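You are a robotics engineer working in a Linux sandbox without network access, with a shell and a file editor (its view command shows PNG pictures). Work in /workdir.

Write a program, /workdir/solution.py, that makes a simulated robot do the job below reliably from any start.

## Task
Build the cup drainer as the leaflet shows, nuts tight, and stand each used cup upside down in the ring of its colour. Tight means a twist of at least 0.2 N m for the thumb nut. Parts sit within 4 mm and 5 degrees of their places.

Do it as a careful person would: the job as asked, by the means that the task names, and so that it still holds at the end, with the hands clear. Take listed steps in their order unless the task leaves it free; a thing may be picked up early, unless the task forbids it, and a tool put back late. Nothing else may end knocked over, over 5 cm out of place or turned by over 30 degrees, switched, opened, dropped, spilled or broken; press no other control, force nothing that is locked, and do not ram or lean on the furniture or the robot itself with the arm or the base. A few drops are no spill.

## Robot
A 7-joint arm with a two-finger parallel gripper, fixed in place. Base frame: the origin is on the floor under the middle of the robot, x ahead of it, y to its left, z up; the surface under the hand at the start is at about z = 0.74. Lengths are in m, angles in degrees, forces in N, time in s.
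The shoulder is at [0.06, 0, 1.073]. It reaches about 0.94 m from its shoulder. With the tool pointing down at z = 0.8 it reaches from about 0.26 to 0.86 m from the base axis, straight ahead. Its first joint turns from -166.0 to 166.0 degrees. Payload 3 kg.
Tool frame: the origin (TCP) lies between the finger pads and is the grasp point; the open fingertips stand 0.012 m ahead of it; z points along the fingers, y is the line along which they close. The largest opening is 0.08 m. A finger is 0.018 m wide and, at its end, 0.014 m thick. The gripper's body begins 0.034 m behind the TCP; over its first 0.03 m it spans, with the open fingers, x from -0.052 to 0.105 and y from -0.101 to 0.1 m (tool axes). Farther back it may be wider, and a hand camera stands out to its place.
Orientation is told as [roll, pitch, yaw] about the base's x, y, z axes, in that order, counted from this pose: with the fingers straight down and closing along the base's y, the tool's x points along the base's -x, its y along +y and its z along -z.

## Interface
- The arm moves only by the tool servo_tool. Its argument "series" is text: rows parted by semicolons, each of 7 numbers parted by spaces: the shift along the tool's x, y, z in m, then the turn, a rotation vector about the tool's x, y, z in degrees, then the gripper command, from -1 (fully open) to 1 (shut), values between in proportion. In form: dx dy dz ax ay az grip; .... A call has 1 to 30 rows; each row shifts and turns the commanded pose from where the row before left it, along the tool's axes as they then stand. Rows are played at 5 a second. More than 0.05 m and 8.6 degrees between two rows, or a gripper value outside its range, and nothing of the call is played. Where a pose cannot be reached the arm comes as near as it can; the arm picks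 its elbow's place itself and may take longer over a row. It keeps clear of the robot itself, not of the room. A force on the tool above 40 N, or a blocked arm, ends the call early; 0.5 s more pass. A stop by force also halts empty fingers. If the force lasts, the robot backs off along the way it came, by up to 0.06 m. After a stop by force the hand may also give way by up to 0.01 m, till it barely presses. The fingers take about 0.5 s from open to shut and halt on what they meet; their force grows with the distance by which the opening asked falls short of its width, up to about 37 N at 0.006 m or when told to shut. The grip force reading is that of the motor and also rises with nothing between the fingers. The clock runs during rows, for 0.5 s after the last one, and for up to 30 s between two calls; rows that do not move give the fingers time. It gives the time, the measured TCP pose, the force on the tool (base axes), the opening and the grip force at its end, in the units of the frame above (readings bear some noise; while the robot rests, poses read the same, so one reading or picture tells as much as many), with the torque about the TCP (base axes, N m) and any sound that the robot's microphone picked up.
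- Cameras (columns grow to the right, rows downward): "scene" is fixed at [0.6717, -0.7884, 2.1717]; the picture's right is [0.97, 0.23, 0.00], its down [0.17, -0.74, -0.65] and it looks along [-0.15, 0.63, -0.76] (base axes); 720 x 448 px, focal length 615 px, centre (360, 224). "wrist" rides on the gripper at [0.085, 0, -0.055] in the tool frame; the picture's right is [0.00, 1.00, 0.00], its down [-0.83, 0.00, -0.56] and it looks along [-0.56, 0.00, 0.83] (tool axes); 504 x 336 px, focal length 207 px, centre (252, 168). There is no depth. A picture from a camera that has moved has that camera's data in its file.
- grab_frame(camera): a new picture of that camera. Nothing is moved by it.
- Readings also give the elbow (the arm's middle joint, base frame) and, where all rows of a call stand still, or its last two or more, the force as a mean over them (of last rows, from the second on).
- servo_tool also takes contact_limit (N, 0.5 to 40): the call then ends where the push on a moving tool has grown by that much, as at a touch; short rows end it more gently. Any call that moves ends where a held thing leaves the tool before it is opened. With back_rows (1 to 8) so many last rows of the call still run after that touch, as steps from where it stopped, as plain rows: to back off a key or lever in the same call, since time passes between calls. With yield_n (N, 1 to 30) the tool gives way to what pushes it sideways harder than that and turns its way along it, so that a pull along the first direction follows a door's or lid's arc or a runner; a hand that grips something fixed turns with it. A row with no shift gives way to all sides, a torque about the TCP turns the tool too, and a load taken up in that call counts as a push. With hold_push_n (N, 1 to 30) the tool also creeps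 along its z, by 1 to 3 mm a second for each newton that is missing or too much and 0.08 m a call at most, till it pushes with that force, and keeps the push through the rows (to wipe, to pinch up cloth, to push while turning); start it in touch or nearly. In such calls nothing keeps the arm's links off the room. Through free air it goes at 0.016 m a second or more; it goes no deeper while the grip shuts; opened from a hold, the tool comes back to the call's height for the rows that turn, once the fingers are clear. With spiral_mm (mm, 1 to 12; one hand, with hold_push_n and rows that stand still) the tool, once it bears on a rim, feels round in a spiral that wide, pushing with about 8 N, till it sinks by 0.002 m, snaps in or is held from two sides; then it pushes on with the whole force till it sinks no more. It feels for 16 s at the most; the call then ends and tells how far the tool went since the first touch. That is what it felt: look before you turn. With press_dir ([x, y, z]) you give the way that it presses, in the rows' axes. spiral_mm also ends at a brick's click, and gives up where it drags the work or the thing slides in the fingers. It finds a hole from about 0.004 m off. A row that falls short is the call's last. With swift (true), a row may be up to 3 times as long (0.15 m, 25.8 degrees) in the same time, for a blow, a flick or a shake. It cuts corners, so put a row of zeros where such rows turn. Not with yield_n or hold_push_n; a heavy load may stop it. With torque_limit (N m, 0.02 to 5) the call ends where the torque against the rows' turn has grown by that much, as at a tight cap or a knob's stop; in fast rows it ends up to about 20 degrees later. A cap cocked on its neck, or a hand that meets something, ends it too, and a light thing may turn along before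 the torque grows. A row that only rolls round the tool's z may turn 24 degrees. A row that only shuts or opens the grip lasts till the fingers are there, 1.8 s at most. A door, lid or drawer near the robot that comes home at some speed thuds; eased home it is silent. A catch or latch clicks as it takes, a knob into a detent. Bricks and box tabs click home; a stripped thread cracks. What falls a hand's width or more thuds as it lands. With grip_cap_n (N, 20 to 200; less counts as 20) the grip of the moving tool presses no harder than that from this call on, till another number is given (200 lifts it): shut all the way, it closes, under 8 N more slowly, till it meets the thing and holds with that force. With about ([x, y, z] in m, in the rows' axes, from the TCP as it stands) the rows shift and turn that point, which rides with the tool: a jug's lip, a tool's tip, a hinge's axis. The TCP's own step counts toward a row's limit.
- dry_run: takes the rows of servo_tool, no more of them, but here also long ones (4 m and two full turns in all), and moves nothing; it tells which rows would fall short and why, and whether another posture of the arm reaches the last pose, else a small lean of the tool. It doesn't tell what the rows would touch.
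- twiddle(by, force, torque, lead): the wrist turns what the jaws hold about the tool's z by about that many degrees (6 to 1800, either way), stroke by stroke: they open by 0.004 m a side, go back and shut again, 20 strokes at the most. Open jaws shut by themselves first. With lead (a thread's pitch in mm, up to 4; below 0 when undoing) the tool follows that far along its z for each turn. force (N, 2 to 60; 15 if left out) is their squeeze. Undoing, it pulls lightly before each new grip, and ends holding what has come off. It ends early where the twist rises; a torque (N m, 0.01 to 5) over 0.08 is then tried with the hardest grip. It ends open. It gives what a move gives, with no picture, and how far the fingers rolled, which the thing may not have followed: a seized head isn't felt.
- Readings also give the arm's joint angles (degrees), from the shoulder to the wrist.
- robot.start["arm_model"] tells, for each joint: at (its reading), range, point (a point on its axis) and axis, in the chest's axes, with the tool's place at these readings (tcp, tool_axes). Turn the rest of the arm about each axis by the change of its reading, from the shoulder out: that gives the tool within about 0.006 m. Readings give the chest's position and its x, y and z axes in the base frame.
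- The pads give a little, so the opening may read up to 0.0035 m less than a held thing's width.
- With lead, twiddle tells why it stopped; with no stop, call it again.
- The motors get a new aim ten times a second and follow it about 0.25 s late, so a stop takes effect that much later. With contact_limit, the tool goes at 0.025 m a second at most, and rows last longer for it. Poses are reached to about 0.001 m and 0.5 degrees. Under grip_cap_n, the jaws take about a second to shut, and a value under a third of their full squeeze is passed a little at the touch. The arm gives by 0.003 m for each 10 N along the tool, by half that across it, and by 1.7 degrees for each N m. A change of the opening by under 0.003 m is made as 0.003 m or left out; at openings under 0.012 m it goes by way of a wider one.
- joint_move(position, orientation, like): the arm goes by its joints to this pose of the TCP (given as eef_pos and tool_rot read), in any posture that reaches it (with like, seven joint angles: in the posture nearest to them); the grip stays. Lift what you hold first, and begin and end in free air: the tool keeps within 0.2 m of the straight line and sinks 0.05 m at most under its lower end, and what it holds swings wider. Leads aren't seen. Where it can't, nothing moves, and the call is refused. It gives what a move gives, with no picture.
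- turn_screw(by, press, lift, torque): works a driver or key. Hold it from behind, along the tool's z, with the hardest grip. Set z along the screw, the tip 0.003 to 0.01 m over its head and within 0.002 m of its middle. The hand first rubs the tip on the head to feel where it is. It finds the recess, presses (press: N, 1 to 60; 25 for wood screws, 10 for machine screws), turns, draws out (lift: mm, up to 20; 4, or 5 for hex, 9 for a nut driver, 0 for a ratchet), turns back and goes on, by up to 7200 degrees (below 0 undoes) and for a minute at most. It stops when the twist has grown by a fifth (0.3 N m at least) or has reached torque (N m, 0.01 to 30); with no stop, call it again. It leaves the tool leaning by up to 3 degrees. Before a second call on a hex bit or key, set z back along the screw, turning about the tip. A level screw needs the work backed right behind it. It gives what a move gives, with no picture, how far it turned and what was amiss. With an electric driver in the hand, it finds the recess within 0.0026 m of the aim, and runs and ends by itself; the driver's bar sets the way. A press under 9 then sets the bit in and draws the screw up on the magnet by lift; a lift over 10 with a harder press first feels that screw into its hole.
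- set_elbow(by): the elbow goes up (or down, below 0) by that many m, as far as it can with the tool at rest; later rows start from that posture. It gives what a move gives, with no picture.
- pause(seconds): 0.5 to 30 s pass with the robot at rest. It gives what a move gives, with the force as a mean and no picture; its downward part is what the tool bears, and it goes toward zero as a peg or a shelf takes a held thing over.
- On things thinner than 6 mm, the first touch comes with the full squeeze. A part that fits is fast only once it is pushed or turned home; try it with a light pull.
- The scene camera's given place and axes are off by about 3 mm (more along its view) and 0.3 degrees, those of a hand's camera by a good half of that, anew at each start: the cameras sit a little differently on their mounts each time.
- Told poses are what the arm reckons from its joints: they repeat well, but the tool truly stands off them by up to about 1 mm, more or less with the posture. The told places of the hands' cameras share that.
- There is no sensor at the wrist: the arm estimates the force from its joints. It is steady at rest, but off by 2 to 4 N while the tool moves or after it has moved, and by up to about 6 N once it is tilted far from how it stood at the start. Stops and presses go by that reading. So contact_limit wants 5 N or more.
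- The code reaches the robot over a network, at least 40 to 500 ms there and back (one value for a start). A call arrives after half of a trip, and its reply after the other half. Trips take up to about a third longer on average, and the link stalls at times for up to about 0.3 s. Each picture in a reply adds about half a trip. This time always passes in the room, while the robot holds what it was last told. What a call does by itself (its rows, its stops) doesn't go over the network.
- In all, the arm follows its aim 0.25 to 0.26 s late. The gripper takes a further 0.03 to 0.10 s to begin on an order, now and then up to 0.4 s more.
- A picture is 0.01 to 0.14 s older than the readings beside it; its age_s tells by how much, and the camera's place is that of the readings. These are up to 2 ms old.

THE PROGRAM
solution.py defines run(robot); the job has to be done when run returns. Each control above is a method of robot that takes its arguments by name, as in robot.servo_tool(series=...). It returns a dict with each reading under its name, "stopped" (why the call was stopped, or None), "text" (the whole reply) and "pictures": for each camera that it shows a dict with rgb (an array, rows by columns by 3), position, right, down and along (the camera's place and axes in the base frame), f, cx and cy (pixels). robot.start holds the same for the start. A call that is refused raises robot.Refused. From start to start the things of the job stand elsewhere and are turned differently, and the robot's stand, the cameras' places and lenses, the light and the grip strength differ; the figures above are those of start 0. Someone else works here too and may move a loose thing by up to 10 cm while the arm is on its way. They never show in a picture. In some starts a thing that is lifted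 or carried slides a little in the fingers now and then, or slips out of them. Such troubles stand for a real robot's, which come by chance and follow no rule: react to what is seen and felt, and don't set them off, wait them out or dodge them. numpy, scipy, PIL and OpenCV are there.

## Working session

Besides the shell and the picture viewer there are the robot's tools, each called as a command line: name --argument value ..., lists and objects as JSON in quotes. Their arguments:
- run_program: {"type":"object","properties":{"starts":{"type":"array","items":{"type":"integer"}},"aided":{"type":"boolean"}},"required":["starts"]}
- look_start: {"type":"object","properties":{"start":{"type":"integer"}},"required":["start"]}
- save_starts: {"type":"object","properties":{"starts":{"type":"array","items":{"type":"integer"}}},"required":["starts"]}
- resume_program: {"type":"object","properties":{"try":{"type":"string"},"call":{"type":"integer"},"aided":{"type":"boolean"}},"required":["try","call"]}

Start 0 reads:
time_s: 0.0
eef_pos: [0.3202, 0.3888, 1.1484]
tool_rot: [0.0, 0.0, 0.0]
contact_force: [0.0, 0.0, 0.0]
ft_torque: [0.0, 0.0, 0.0]
grip_width: 0.0801
gripper_force: 0.0
joint angles: [55.2, -16.4, 0.9, 125.0, 0.3, 71.4, 56.0]
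elbow: [0.0529, -0.0078, 1.3989]
chest position: [0.0001, -0.0, 1.073]
chest axes: [[1.0, 0.0, 0.0], [0.0, 1.0, 0.0], [0.0, 0.0, 1.0]]
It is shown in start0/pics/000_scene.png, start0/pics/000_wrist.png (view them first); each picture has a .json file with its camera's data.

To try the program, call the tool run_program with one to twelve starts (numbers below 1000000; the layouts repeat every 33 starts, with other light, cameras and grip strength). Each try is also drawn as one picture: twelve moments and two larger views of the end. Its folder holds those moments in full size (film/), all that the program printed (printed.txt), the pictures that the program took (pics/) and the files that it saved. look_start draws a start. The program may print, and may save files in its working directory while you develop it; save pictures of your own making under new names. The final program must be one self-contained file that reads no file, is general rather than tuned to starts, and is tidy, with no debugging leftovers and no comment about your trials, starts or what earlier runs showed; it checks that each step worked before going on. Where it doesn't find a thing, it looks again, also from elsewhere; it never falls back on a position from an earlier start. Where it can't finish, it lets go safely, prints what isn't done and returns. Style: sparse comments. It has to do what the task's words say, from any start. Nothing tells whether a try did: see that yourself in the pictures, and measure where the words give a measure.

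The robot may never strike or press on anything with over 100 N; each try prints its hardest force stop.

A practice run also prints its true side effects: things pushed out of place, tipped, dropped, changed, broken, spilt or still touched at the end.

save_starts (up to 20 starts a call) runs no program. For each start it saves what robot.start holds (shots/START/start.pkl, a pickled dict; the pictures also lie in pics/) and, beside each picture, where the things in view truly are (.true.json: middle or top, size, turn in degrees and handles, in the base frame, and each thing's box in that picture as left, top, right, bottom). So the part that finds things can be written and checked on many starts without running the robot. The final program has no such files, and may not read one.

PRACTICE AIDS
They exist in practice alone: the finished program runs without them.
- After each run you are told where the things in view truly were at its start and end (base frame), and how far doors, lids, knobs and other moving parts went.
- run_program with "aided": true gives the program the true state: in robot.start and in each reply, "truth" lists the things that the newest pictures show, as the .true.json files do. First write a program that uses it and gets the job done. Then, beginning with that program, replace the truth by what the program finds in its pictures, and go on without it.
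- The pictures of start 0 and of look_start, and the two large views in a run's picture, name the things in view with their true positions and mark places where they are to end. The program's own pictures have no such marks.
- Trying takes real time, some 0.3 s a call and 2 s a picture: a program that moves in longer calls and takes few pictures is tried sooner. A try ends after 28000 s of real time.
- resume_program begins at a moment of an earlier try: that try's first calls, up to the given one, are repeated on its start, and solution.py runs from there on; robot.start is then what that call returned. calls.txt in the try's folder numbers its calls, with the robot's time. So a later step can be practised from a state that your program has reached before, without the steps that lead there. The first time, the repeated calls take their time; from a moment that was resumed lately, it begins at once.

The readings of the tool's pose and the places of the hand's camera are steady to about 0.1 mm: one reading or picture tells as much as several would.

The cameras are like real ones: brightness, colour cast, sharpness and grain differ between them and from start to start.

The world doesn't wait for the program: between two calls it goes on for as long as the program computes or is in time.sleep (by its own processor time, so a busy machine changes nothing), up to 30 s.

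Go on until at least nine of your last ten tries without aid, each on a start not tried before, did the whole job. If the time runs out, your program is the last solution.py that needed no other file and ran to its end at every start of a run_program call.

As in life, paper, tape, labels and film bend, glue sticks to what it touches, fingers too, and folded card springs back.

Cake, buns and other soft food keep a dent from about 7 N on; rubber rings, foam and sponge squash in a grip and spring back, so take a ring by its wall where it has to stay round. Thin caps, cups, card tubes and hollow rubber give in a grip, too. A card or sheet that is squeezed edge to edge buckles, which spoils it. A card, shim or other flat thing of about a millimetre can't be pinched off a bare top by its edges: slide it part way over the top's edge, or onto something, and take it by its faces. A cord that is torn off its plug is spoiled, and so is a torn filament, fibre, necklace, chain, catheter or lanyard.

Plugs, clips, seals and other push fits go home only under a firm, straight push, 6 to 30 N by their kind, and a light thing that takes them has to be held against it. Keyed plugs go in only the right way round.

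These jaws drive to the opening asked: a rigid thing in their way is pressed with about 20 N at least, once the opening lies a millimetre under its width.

```bash
cd /workdir; ls -laR . | head -50; for f in start0/pics/*.json; do echo $f; cat $f; echo; done; nproc; free -g
```

```text
.:
total 16
drwxr-xr-x  4 agent agent 4096 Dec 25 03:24 .
drwxr-xr-x 22 root  root  4096 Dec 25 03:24 ..
drwxr-xr-x  2 agent agent 4096 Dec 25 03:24 pics
drwxr-xr-x  3 agent agent 4096 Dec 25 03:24 start0

./pics:
total 8
drwxr-xr-x 2 agent agent 4096 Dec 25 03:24 .
drwxr-xr-x 4 agent agent 4096 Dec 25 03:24 ..

./start0:
total 12
drwxr-xr-x 3 agent agent 4096 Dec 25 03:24 .
drwxr-xr-x 4 agent agent 4096 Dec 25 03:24 ..
drwxr-xr-x 2 agent agent 4096 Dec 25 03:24 pics

./start0/pics:
total 844
drwxr-xr-x 2 agent agent   4096 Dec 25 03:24 .
drwxr-xr-x 3 agent agent   4096 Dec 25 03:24 ..
-rw-r--r-- 1 agent agent    198 Jan  1  1970 000_scene.json
-rw-r--r-- 1 agent agent 559111 Jan  1  1970 000_scene.png
-rw-r--r-- 1 agent agent    196 Jan  1  1970 000_wrist.json
-rw-r--r-- 1 agent agent 283300 Jan  1  1970 000_wrist.png
start0/pics/000_scene.json
{"position": [0.6717, -0.7884, 2.1717], "right": [0.9741, 0.2263, 0.0], "down": [0.1719, -0.7401, -0.6502], "along": [-0.1471, 0.6333, -0.7598], "f": 615.4, "cx": 360.0, "cy": 224.0, "age_s": 0.077}
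start0/pics/000_wrist.json
{"position": [0.2368, 0.3895, 1.2042], "right": [-0.0008, 1.0, -0.0004], "down": [0.8271, 0.0009, 0.5621], "along": [0.5621, 0.0002, -0.8271], "f": 207.0, "cx": 252.0, "cy": 168.0, "age_s": 0.026}
2
               total        used        free      shared  buff/cache   available
Mem:               3           0           3           0           0           3
Swap:              0           0           0
```

View /workdir/start0/pics/000_scene.png

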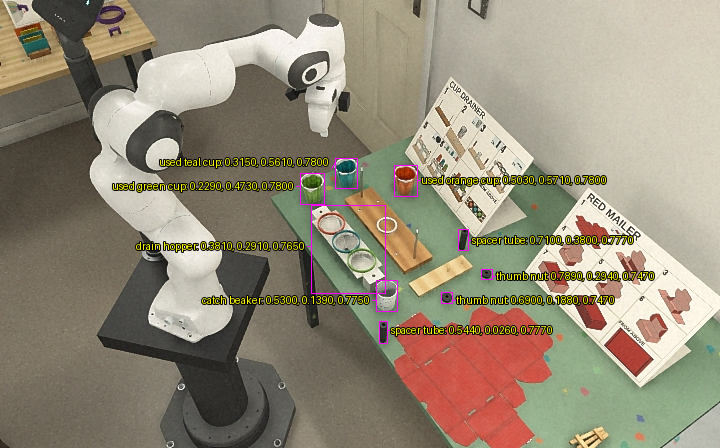

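View /workdir/start0/pics/000_wrist.png

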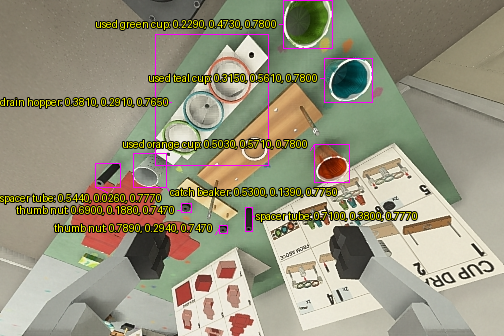

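save_starts --starts '[0,1,2,3,4,5,6,7,8,9,10,11,12,13,14,15,16,17,18,19]'

```text
shots/0: start.pkl, pics/000_scene.true.json, pics/000_wrist.true.json
shots/1: start.pkl, pics/000_scene.true.json, pics/000_wrist.true.json
shots/2: start.pkl, pics/000_scene.true.json, pics/000_wrist.true.json
shots/3: start.pkl, pics/000_scene.true.json, pics/000_wrist.true.json
shots/4: start.pkl, pics/000_scene.true.json, pics/000_wrist.true.json
shots/5: start.pkl, pics/000_scene.true.json, pics/000_wrist.true.json
shots/6: start.pkl, pics/000_scene.true.json, pics/000_wrist.true.json
shots/7: start.pkl, pics/000_scene.true.json, pics/000_wrist.true.json
shots/8: start.pkl, pics/000_scene.true.json, pics/000_wrist.true.json
shots/9: start.pkl, pics/000_scene.true.json, pics/000_wrist.true.json
shots/10: start.pkl, pics/000_scene.true.json, pics/000_wrist.true.json
shots/11: start.pkl, pics/000_scene.true.json, pics/000_wrist.true.json
shots/12: start.pkl, pics/000_scene.true.json, pics/000_wrist.true.json
shots/13: start.pkl, pics/000_scene.true.json, pics/000_wrist.true.json
shots/14: start.pkl, pics/000_scene.true.json, pics/000_wrist.true.json
shots/15: start.pkl, pics/000_scene.true.json, pics/000_wrist.true.json
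shots/16: start.pkl, pics/000_scene.true.json, pics/000_wrist.true.json
shots/17: start.pkl, pics/000_scene.true.json, pics/000_wrist.true.json
shots/18: start.pkl, pics/000_scene.true.json, pics/000_wrist.true.json
shots/19: start.pkl, pics/000_scene.true.json, pics/000_wrist.true.json
```

look_start --start 1

```text
time_s: 0.0
eef_pos: [0.401, 0.0884, 1.0761]
tool_rot: [0.0, 0.0, 0.0]
contact_force: [0.0, 0.0, 0.0]
ft_torque: [0.0, 0.0, 0.0]
grip_width: 0.08
gripper_force: 0.0
joint angles: [14.4, -35.6, 0.1, 151.7, 0.1, 63.8, 14.4]
elbow: [-0.0531, -0.0289, 1.378]
chest position: [-0.0001, -0.0001, 1.0729]
chest axes: [[1.0, 0.0, 0.0], [0.0, 1.0, 0.0], [0.0, 0.0, 1.0]]
pictures: runs/002_start1/pics/000_scene.png, runs/002_start1/pics/000_wrist.png
```

```bash
cd /workdir; ls -R shots/0 runs; cat shots/0/pics/000_scene.true.json; echo; cat shots/0/pics/000_wrist.true.json; python3 -c "
import pickle
d=pickle.load(open('shots/0/start.pkl','rb'))
for k,v in d.items():
    if k=='pictures':
        for c,p in v.items(): print(c,{a:(b if a!='rgb' else b.shape) for a,b in p.items()})
    else: print(k,v)
"; python3 --version; pip list 2>/dev/null
```

```text
runs:
002_start1

runs/002_start1:
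pics

runs/002_start1/pics:
000_scene.json
000_scene.png
000_wrist.json
000_wrist.png

shots/0:
pics
start.pkl

shots/0/pics:
000_scene.json
000_scene.png
000_scene.true.json
000_wrist.json
000_wrist.png
000_wrist.true.json
{"time_s": 0.0, "things": [{"name": "catch beaker", "centre": [0.53, 0.139, 0.775], "size": [0.058, 0.057, 0.07], "yaw": 65.0, "tilt": 0, "foot_top_z": [0.74, 0.81], "box": [376, 280, 397, 311]}, {"name": "drain hopper", "centre": [0.381, 0.291, 0.765], "size": [0.32, 0.084, 0.05], "yaw": -44.0, "tilt": 0, "foot_top_z": [0.74, 0.79], "box": [311, 205, 385, 293]}, {"name": "spacer tube", "centre": [0.544, 0.026, 0.777], "size": [0.019, 0.019, 0.075], "yaw": 55.0, "tilt": 0, "foot_top_z": [0.74, 0.815], "box": [379, 321, 387, 343]}, {"name": "spacer tube", "centre": [0.71, 0.38, 0.777], "size": [0.019, 0.019, 0.075], "yaw": 96.0, "tilt": 0, "foot_top_z": [0.74, 0.815], "box": [458, 229, 468, 250]}, {"name": "used orange cup", "centre": [0.503, 0.571, 0.78], "size": [0.071, 0.069, 0.08], "yaw": -19.0, "tilt": 0, "foot_top_z": [0.74, 0.82], "box": [394, 165, 417, 196]}, {"name": "used teal cup", "centre": [0.315, 0.561, 0.78], "size": [0.071, 0.069, 0.08], "yaw": -12.0, "tilt": 0, "foot_top_z": [0.74, 0.82], "box": [335, 158, 357, 188]}, {"name": "used green cup", "centre": [0.229, 0.473, 0.78], "size": [0.071, 0.069, 0.08], "yaw": -65.0, "tilt": 0, "foot_top_z": [0.74, 0.82], "box": [300, 173, 324, 204]}, {"name": "thumb nut", "centre": [0.789, 0.294, 0.747], "size": [0.027, 0.027, 0.015], "yaw": 24.0, "tilt": 0, "foot_top_z": [0.74, 0.755], "box": [481, 269, 492, 279]}, {"name": "thumb nut", "centre": [0.69, 0.188, 0.747], "size": [0.027, 0.027, 0.015], "yaw": -1.0, "tilt": 0, "foot_top_z": [0.74, 0.755], "box": [441, 292, 452, 303]}]}
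{"time_s": 0.0, "things": [{"name": "catch beaker", "centre": [0.53, 0.139, 0.775], "size": [0.058, 0.057, 0.07], "yaw": 65.0, "tilt": 0, "foot_top_z": [0.74, 0.81], "box": [133, 153, 166, 187]}, {"name": "drain hopper", "centre": [0.381, 0.291, 0.765], "size": [0.32, 0.084, 0.05], "yaw": -44.0, "tilt": 0, "foot_top_z": [0.74, 0.79], "box": [155, 34, 268, 165]}, {"name": "spacer tube", "centre": [0.544, 0.026, 0.777], "size": [0.019, 0.019, 0.075], "yaw": 55.0, "tilt": 0, "foot_top_z": [0.74, 0.815], "box": [95, 163, 120, 187]}, {"name": "spacer tube", "centre": [0.71, 0.38, 0.777], "size": [0.019, 0.019, 0.075], "yaw": 96.0, "tilt": 0, "foot_top_z": [0.74, 0.815], "box": [245, 207, 252, 231]}, {"name": "used orange cup", "centre": [0.503, 0.571, 0.78], "size": [0.071, 0.069, 0.08], "yaw": -19.0, "tilt": 0, "foot_top_z": [0.74, 0.82], "box": [314, 144, 349, 182]}, {"name": "used teal cup", "centre": [0.315, 0.561, 0.78], "size": [0.071, 0.069, 0.08], "yaw": -12.0, "tilt": 0, "foot_top_z": [0.74, 0.82], "box": [324, 58, 372, 102]}, {"name": "used green cup", "centre": [0.229, 0.473, 0.78], "size": [0.071, 0.069, 0.08], "yaw": -65.0, "tilt": 0, "foot_top_z": [0.74, 0.82], "box": [283, 0, 332, 48]}, {"name": "thumb nut", "centre": [0.789, 0.294, 0.747], "size": [0.027, 0.027, 0.015], "yaw": 24.0, "tilt": 0, "foot_top_z": [0.74, 0.755], "box": [219, 225, 227, 233]}, {"name": "thumb nut", "centre": [0.69, 0.188, 0.747], "size": [0.027, 0.027, 0.015], "yaw": -1.0, "tilt": 0, "foot_top_z": [0.74, 0.755], "box": [181, 203, 191, 212]}]}stopped None
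text time_s: 0.0
eef_pos: [0.3202, 0.3888, 1.1484]
tool_rot: [0.0, 0.0, 0.0]
contact_force: [0.0, 0.0, 0.0]
ft_torque: [0.0, 0.0, 0.0]
grip_width: 0.0801
gripper_force: 0.0
joint angles: [55.2, -16.4, 0.9, 125.0, 0.3, 71.4, 56.0]
elbow: [0.0529, -0.0078, 1.3989]
chest position: [0.0001, -0.0, 1.073]
chest axes: [[1.0, 0.0, 0.0], [0.0, 1.0, 0.0], [0.0, 0.0, 1.0]]
time_s 0.0
eef_pos [0.3202, 0.3888, 1.1484]
tool_rot [0.0, 0.0, 0.0]
contact_force [0.0, 0.0, 0.0]
ft_torque [0.0, 0.0, 0.0]
grip_width 0.0801
gripper_force 0.0
joint angles [55.2, -16.4, 0.9, 125.0, 0.3, 71.4, 56.0]
elbow [0.0529, -0.0078, 1.3989]
chest position [0.0001, -0.0, 1.073]
chest axes [[1.0, 0.0, 0.0], [0.0, 1.0, 0.0], [0.0, 0.0, 1.0]]
scene {'position': array([ 0.6717, -0.7884,  2.1717]), 'right': array([0.9741, 0.2263, 0.    ]), 'down': array([ 0.1719, -0.7401, -0.6502]), 'along': array([-0.1471,  0.6333, -0.7598]), 'f': 615.4, 'cx': 360.0, 'cy': 224.0, 'age_s': 0.077, 'rgb': (448, 720, 3)}
wrist {'position': array([0.2368, 0.3895, 1.2042]), 'right': array([-8.e-04,  1.e+00, -4.e-04]), 'down': array([0.8271, 0.0009, 0.5621]), 'along': array([ 5.621e-01,  2.000e-04, -8.271e-01]), 'f': 207.0, 'cx': 252.0, 'cy': 168.0, 'age_s': 0.026, 'rgb': (336, 504, 3)}
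arm_model {'at': [55.18, -16.43, 0.94, 125.0, 0.27, 71.43, 55.98], 'range': [[-164.0, 164.0], [-99.0, 99.0], [-164.0, 164.0], [6.0, 174.0], [-164.0, 164.0], [-33.0, 179.0], [-209.0, 119.0]], 'point': [[0.06, 0.0, 0.0], [0.06, 0.0, 0.0], [0.009, -0.0734, 0.3031], [0.053, -0.0076, 0.3264], [0.271, 0.3161, 0.2823], [0.271, 0.3161, 0.2823], [0.3202, 0.389, 0.1754]], 'axis': [[0.0, 0.0, 1.0], [-0.8209, 0.571, 0.0], [-0.1615, -0.2322, 0.9592], [-0.8298, 0.558, -0.0046], [0.5302, 0.7858, -0.3184], [-0.829, 0.5593, -0.0002], [0.0002, -0.0001, -1.0]], 'slides': [False, False, False, False, False, False, False], 'tcp': [0.3202, 0.389, 0.0753], 'tool_axes': [[-1.0, -0.0003, -0.0002], [-0.0003, 1.0, -0.0001], [0.0002, -0.0001, -1.0]]}
Python 3.13.15
```

View /workdir/runs/002_start1/pics/000_scene.png

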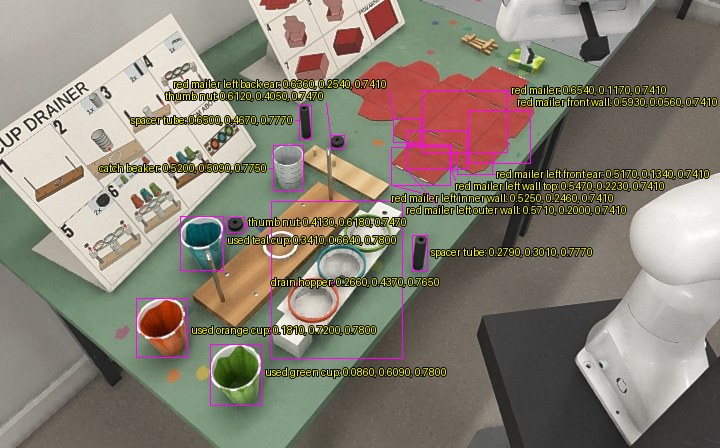

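View /workdir/runs/002_start1/pics/000_wrist.png

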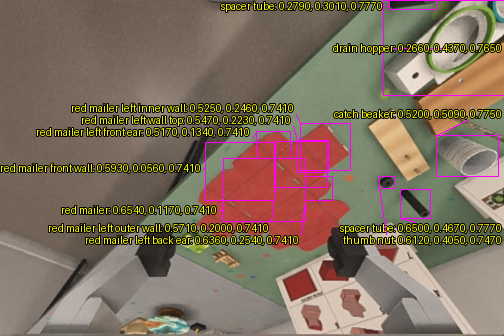

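save_starts --starts '[20,21,22,23,24,25,26,27,28,29,30,31,32]'

```text
shots/20: start.pkl, pics/000_scene.true.json, pics/000_wrist.true.json
shots/21: start.pkl, pics/000_scene.true.json, pics/000_wrist.true.json
shots/22: start.pkl, pics/000_scene.true.json, pics/000_wrist.true.json
shots/23: start.pkl, pics/000_scene.true.json, pics/000_wrist.true.json
shots/24: start.pkl, pics/000_scene.true.json, pics/000_wrist.true.json
shots/25: start.pkl, pics/000_scene.true.json, pics/000_wrist.true.json
shots/26: start.pkl, pics/000_scene.true.json, pics/000_wrist.true.json
shots/27: start.pkl, pics/000_scene.true.json, pics/000_wrist.true.json
shots/28: start.pkl, pics/000_scene.true.json, pics/000_wrist.true.json
shots/29: start.pkl, pics/000_scene.true.json, pics/000_wrist.true.json
shots/30: start.pkl, pics/000_scene.true.json, pics/000_wrist.true.json
shots/31: start.pkl, pics/000_scene.true.json, pics/000_wrist.true.json
shots/32: start.pkl, pics/000_scene.true.json, pics/000_wrist.true.json
```

```bash
cd /workdir; mkdir -p dev view; cat > dev/sheet.py <<'E'
import pickle, numpy as np, cv2, json
from PIL import Image
for k in range(0,33,6):
    ims=[]
    for s in range(k,min(k+6,33)):
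        d=pickle.load(open(f'shots/{s}/start.pkl','rb'))
        im=d['pictures']['scene']['rgb'].copy()
        cv2.putText(im,str(s),(5,25),0,0.9,(255,255,0),2)
        ims.append(im)
    while len(ims)<6: ims.append(np.zeros_like(ims[0]))
    Image.fromarray(np.vstack([np.hstack(ims[i:i+2]) for i in (0,2,4)])).save(f'view/sheet{k}.png')
for s in range(33):
    d=pickle.load(open(f'shots/{s}/start.pkl','rb'))
    p=d['pictures']['scene']; w=d['pictures']['wrist']
    print(s,d['eef_pos'],d['tool_rot'],'cam',p['position'],p['f'],p['rgb'].shape,'wf',w['f'],w['rgb'].shape, np.round(w['position']-np.array(d['eef_pos']),4), w['along'], d['chest position'])
E
python3 dev/sheet.py
```

```text
0 [0.3202, 0.3888, 1.1484] [0.0, 0.0, 0.0] cam [ 0.6717 -0.7884  2.1717] 615.4 (448, 720, 3) wf 207.0 (336, 504, 3) [-0.0834  0.0007  0.0558] [ 5.621e-01  2.000e-04 -8.271e-01] [0.0001, -0.0, 1.073]
1 [0.401, 0.0884, 1.0761] [0.0, 0.0, 0.0] cam [-0.3149  0.4945  1.5834] 589.7 (448, 720, 3) wf 207.0 (336, 504, 3) [-0.0851 -0.0013  0.0556] [ 5.627e-01  2.000e-04 -8.267e-01] [-0.0001, -0.0001, 1.0729]
2 [0.1891, 0.3531, 1.1238] [0.0, 0.0, 0.0] cam [ 0.7254 -0.3851  1.383 ] 576.0 (448, 720, 3) wf 207.0 (336, 504, 3) [-0.0837  0.001   0.0558] [ 0.5618 -0.     -0.8273] [-0.0002, 0.0, 1.0731]
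3 [0.3098, 0.3733, 1.0966] [0.0, 0.0, 0.0] cam [ 0.6613 -0.3779  1.3634] 534.8 (448, 720, 3) wf 207.0 (336, 504, 3) [-0.0844  0.0016  0.0558] [ 0.5623  0.0009 -0.8269] [-0.0001, -0.0001, 1.0731]
4 [0.2503, 0.4898, 1.0549] [-0.1, 0.1, 0.0] cam [ 0.6614 -0.3636  1.4228] 523.7 (448, 720, 3) wf 207.0 (336, 504, 3) [-0.0865  0.0002  0.0557] [ 0.5622 -0.0024 -0.827 ] [0.0002, -0.0, 1.0731]
5 [0.058, 0.4113, 1.1073] [-0.1, 0.0, 0.1] cam [ 0.4215 -0.2505  1.5448] 605.9 (448, 720, 3) wf 207.0 (336, 504, 3) [-0.0866  0.0006  0.0559] [ 5.625e-01 -4.000e-04 -8.267e-01] [-0.0, 0.0001, 1.0731]
6 [0.1503, 0.3655, 1.0849] [0.0, 0.0, 0.1] cam [-0.2445  0.9046  1.4344] 566.9 (448, 720, 3) wf 207.0 (336, 504, 3) [-0.0838  0.      0.0558] [ 0.5631  0.0017 -0.8265] [-0.0001, -0.0, 1.073]
7 [0.2262, 0.4695, 1.1076] [0.0, 0.0, 0.0] cam [ 0.7064 -0.4319  1.455 ] 549.0 (448, 720, 3) wf 207.0 (336, 504, 3) [-0.0863  0.0008  0.0557] [ 5.623e-01 -5.000e-04 -8.270e-01] [-0.0, -0.0, 1.0729]
8 [0.3241, 0.3613, 1.1244] [0.0, 0.0, 0.0] cam [ 0.21   -0.3443  1.4251] 556.9 (448, 720, 3) wf 207.0 (336, 504, 3) [-0.0861 -0.0003  0.0557] [ 0.5638 -0.0015 -0.8259] [0.0001, -0.0, 1.073]
9 [0.2396, 0.4862, 1.0722] [0.0, 0.0, 0.0] cam [ 0.5065 -0.303   1.5637] 547.6 (448, 720, 3) wf 207.0 (336, 504, 3) [-0.0841  0.0008  0.0559] [ 5.626e-01 -1.000e-04 -8.268e-01] [0.0001, 0.0001, 1.073]
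10 [0.3265, 0.359, 1.1274] [0.0, 0.1, -0.1] cam [-0.4138  0.9032  1.4989] 572.3 (448, 720, 3) wf 207.0 (336, 504, 3) [-0.086  -0.0011  0.0558] [ 5.611e-01 -7.000e-04 -8.278e-01] [-0.0, -0.0, 1.0729]
11 [0.4701, 0.1234, 1.0537] [0.0, -0.1, 0.0] cam [ 0.9022 -0.2811  1.4711] 506.8 (448, 720, 3) wf 207.0 (336, 504, 3) [-0.0863  0.0012  0.0558] [ 5.646e-01 -4.000e-04 -8.253e-01] [-0.0001, 0.0001, 1.0732]
12 [0.5225, 0.0374, 1.0724] [-0.3, 0.2, 0.4] cam [-0.2971  0.6269  1.3973] 546.3 (448, 720, 3) wf 207.0 (336, 504, 3) [-0.0839  0.0004  0.056 ] [ 5.609e-01 -5.000e-04 -8.279e-01] [-0.0002, -0.0001, 1.0728]
13 [0.0888, 0.5115, 1.1512] [0.0, -0.1, 0.2] cam [ 0.7045 -0.3889  1.3883] 539.2 (448, 720, 3) wf 207.0 (336, 504, 3) [-0.0839 -0.0005  0.0554] [ 0.5626  0.0019 -0.8267] [-0.0001, -0.0, 1.0727]
14 [-0.1661, 0.3752, 1.1557] [0.0, -0.1, 0.2] cam [ 0.2732 -0.1824  1.5004] 521.3 (448, 720, 3) wf 207.0 (336, 504, 3) [-0.0862 -0.0007  0.0557] [ 0.5639  0.0022 -0.8259] [-0.0001, -0.0, 1.073]
15 [0.4692, 0.254, 1.1148] [0.0, 0.0, 0.0] cam [-0.3062  0.9978  1.3891] 553.2 (448, 720, 3) wf 207.0 (336, 504, 3) [-0.0856  0.0016  0.056 ] [ 5.617e-01  4.000e-04 -8.273e-01] [-0.0, -0.0, 1.0731]
16 [0.4076, -0.043, 1.1369] [0.0, 0.0, 0.1] cam [ 0.5231 -0.549   1.5681] 548.6 (448, 720, 3) wf 207.0 (336, 504, 3) [-0.0852  0.0011  0.0558] [ 5.620e-01 -1.000e-04 -8.272e-01] [0.0, 0.0001, 1.073]
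17 [0.138, 0.453, 1.1453] [0.0, 0.0, 0.0] cam [0.0838 1.0309 1.5236] 564.3 (448, 720, 3) wf 207.0 (336, 504, 3) [-0.0841 -0.0012  0.0561] [ 5.610e-01  2.000e-04 -8.278e-01] [0.0001, -0.0, 1.073]
18 [0.3905, -0.0029, 1.0635] [0.0, 0.0, -0.1] cam [0.6952 0.1404 1.6894] 569.5 (448, 720, 3) wf 207.0 (336, 504, 3) [-0.0845 -0.0014  0.0559] [ 0.5615  0.     -0.8275] [0.0, 0.0001, 1.0731]
19 [0.3007, 0.4723, 1.1147] [0.0, 0.0, 0.0] cam [ 1.0129 -0.4959  1.5699] 615.4 (448, 720, 3) wf 207.0 (336, 504, 3) [-0.0842  0.0012  0.0556] [ 5.631e-01  6.000e-04 -8.264e-01] [0.0001, 0.0, 1.0729]
20 [0.402, 0.0842, 1.0649] [0.0, 0.0, 0.0] cam [-0.1503  0.6242  1.5568] 502.4 (448, 720, 3) wf 207.0 (336, 504, 3) [-0.0846 -0.001   0.0554] [ 0.5628  0.0024 -0.8266] [-0.0001, 0.0, 1.0731]
21 [0.3141, 0.4296, 1.1248] [0.0, 0.0, 0.0] cam [0.9158 0.4133 1.4956] 591.1 (448, 720, 3) wf 207.0 (336, 504, 3) [-0.0864  0.0006  0.0559] [ 5.619e-01 -6.000e-04 -8.272e-01] [-0.0, 0.0001, 1.073]
22 [0.4688, -0.0155, 1.0602] [0.0, 0.0, 0.0] cam [ 0.344  -0.6822  1.4315] 530.2 (448, 720, 3) wf 207.0 (336, 504, 3) [-0.0842  0.0003  0.0556] [ 0.5628 -0.001  -0.8266] [0.0003, -0.0001, 1.0729]
23 [0.147, 0.3706, 1.0673] [0.0, -0.1, -0.1] cam [-0.424   0.8504  1.3846] 596.6 (448, 720, 3) wf 207.0 (336, 504, 3) [-0.0862 -0.0001  0.0555] [ 5.621e-01  4.000e-04 -8.271e-01] [-0.0002, -0.0, 1.0732]
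24 [0.4855, -0.034, 1.0932] [0.0, 0.0, 0.0] cam [0.4086 0.6149 1.5476] 548.8 (448, 720, 3) wf 207.0 (336, 504, 3) [-0.0845 -0.001   0.0556] [ 0.5633  0.0009 -0.8262] [-0.0002, 0.0002, 1.0729]
25 [0.4929, -0.1414, 1.0865] [0.0, 0.0, 0.0] cam [0.3484 0.6931 1.5401] 568.6 (448, 720, 3) wf 207.0 (336, 504, 3) [-0.0842 -0.0006  0.0558] [ 5.612e-01 -8.000e-04 -8.277e-01] [-0.0001, 0.0001, 1.0731]
26 [0.1753, 0.3333, 1.0792] [-0.1, 0.0, 0.1] cam [ 0.5691 -0.7573  1.5521] 615.4 (448, 720, 3) wf 207.0 (336, 504, 3) [-0.0837  0.0007  0.0561] [ 5.634e-01 -2.000e-04 -8.261e-01] [0.0, -0.0, 1.0731]
27 [0.3645, 0.3205, 1.0983] [0.0, 0.0, 0.1] cam [-0.3647  0.768   1.5913] 520.0 (448, 720, 3) wf 207.0 (336, 504, 3) [-0.085  -0.0015  0.0559] [ 0.5612  0.0029 -0.8277] [-0.0002, -0.0001, 1.0729]
28 [0.1317, 0.5106, 1.0493] [0.0, 0.0, 0.0] cam [ 0.3661 -0.2271  1.5171] 521.7 (448, 720, 3) wf 207.0 (336, 504, 3) [-0.085   0.0011  0.0558] [ 5.615e-01  3.000e-04 -8.274e-01] [0.0001, 0.0001, 1.073]
29 [0.1611, 0.4493, 1.1011] [0.0, 0.0, 0.0] cam [ 0.8456 -0.6185  1.7049] 615.4 (448, 720, 3) wf 207.0 (336, 504, 3) [-0.0855  0.001   0.0556] [ 5.622e-01 -1.000e-04 -8.270e-01] [0.0002, 0.0001, 1.073]
30 [0.2626, 0.3444, 1.1553] [0.0, 0.0, 0.0] cam [ 0.5187 -0.271   1.5897] 615.4 (448, 720, 3) wf 207.0 (336, 504, 3) [-0.0844 -0.0011  0.0555] [ 5.628e-01 -5.000e-04 -8.266e-01] [-0.0001, 0.0002, 1.0731]
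31 [0.4159, 0.0209, 1.1377] [0.0, 0.1, 0.0] cam [0.3534 0.5202 1.6729] 437.5 (448, 720, 3) wf 207.0 (336, 504, 3) [-0.0858  0.0011  0.0559] [ 5.614e-01  8.000e-04 -8.275e-01] [0.0002, -0.0, 1.073]
32 [0.3996, 0.0588, 1.1124] [0.0, 0.1, -0.1] cam [-0.2453  0.7574  1.5642] 547.3 (448, 720, 3) wf 207.0 (336, 504, 3) [-0.0842 -0.0011  0.0558] [ 5.620e-01 -5.000e-04 -8.272e-01] [-0.0001, -0.0001, 1.073]
```

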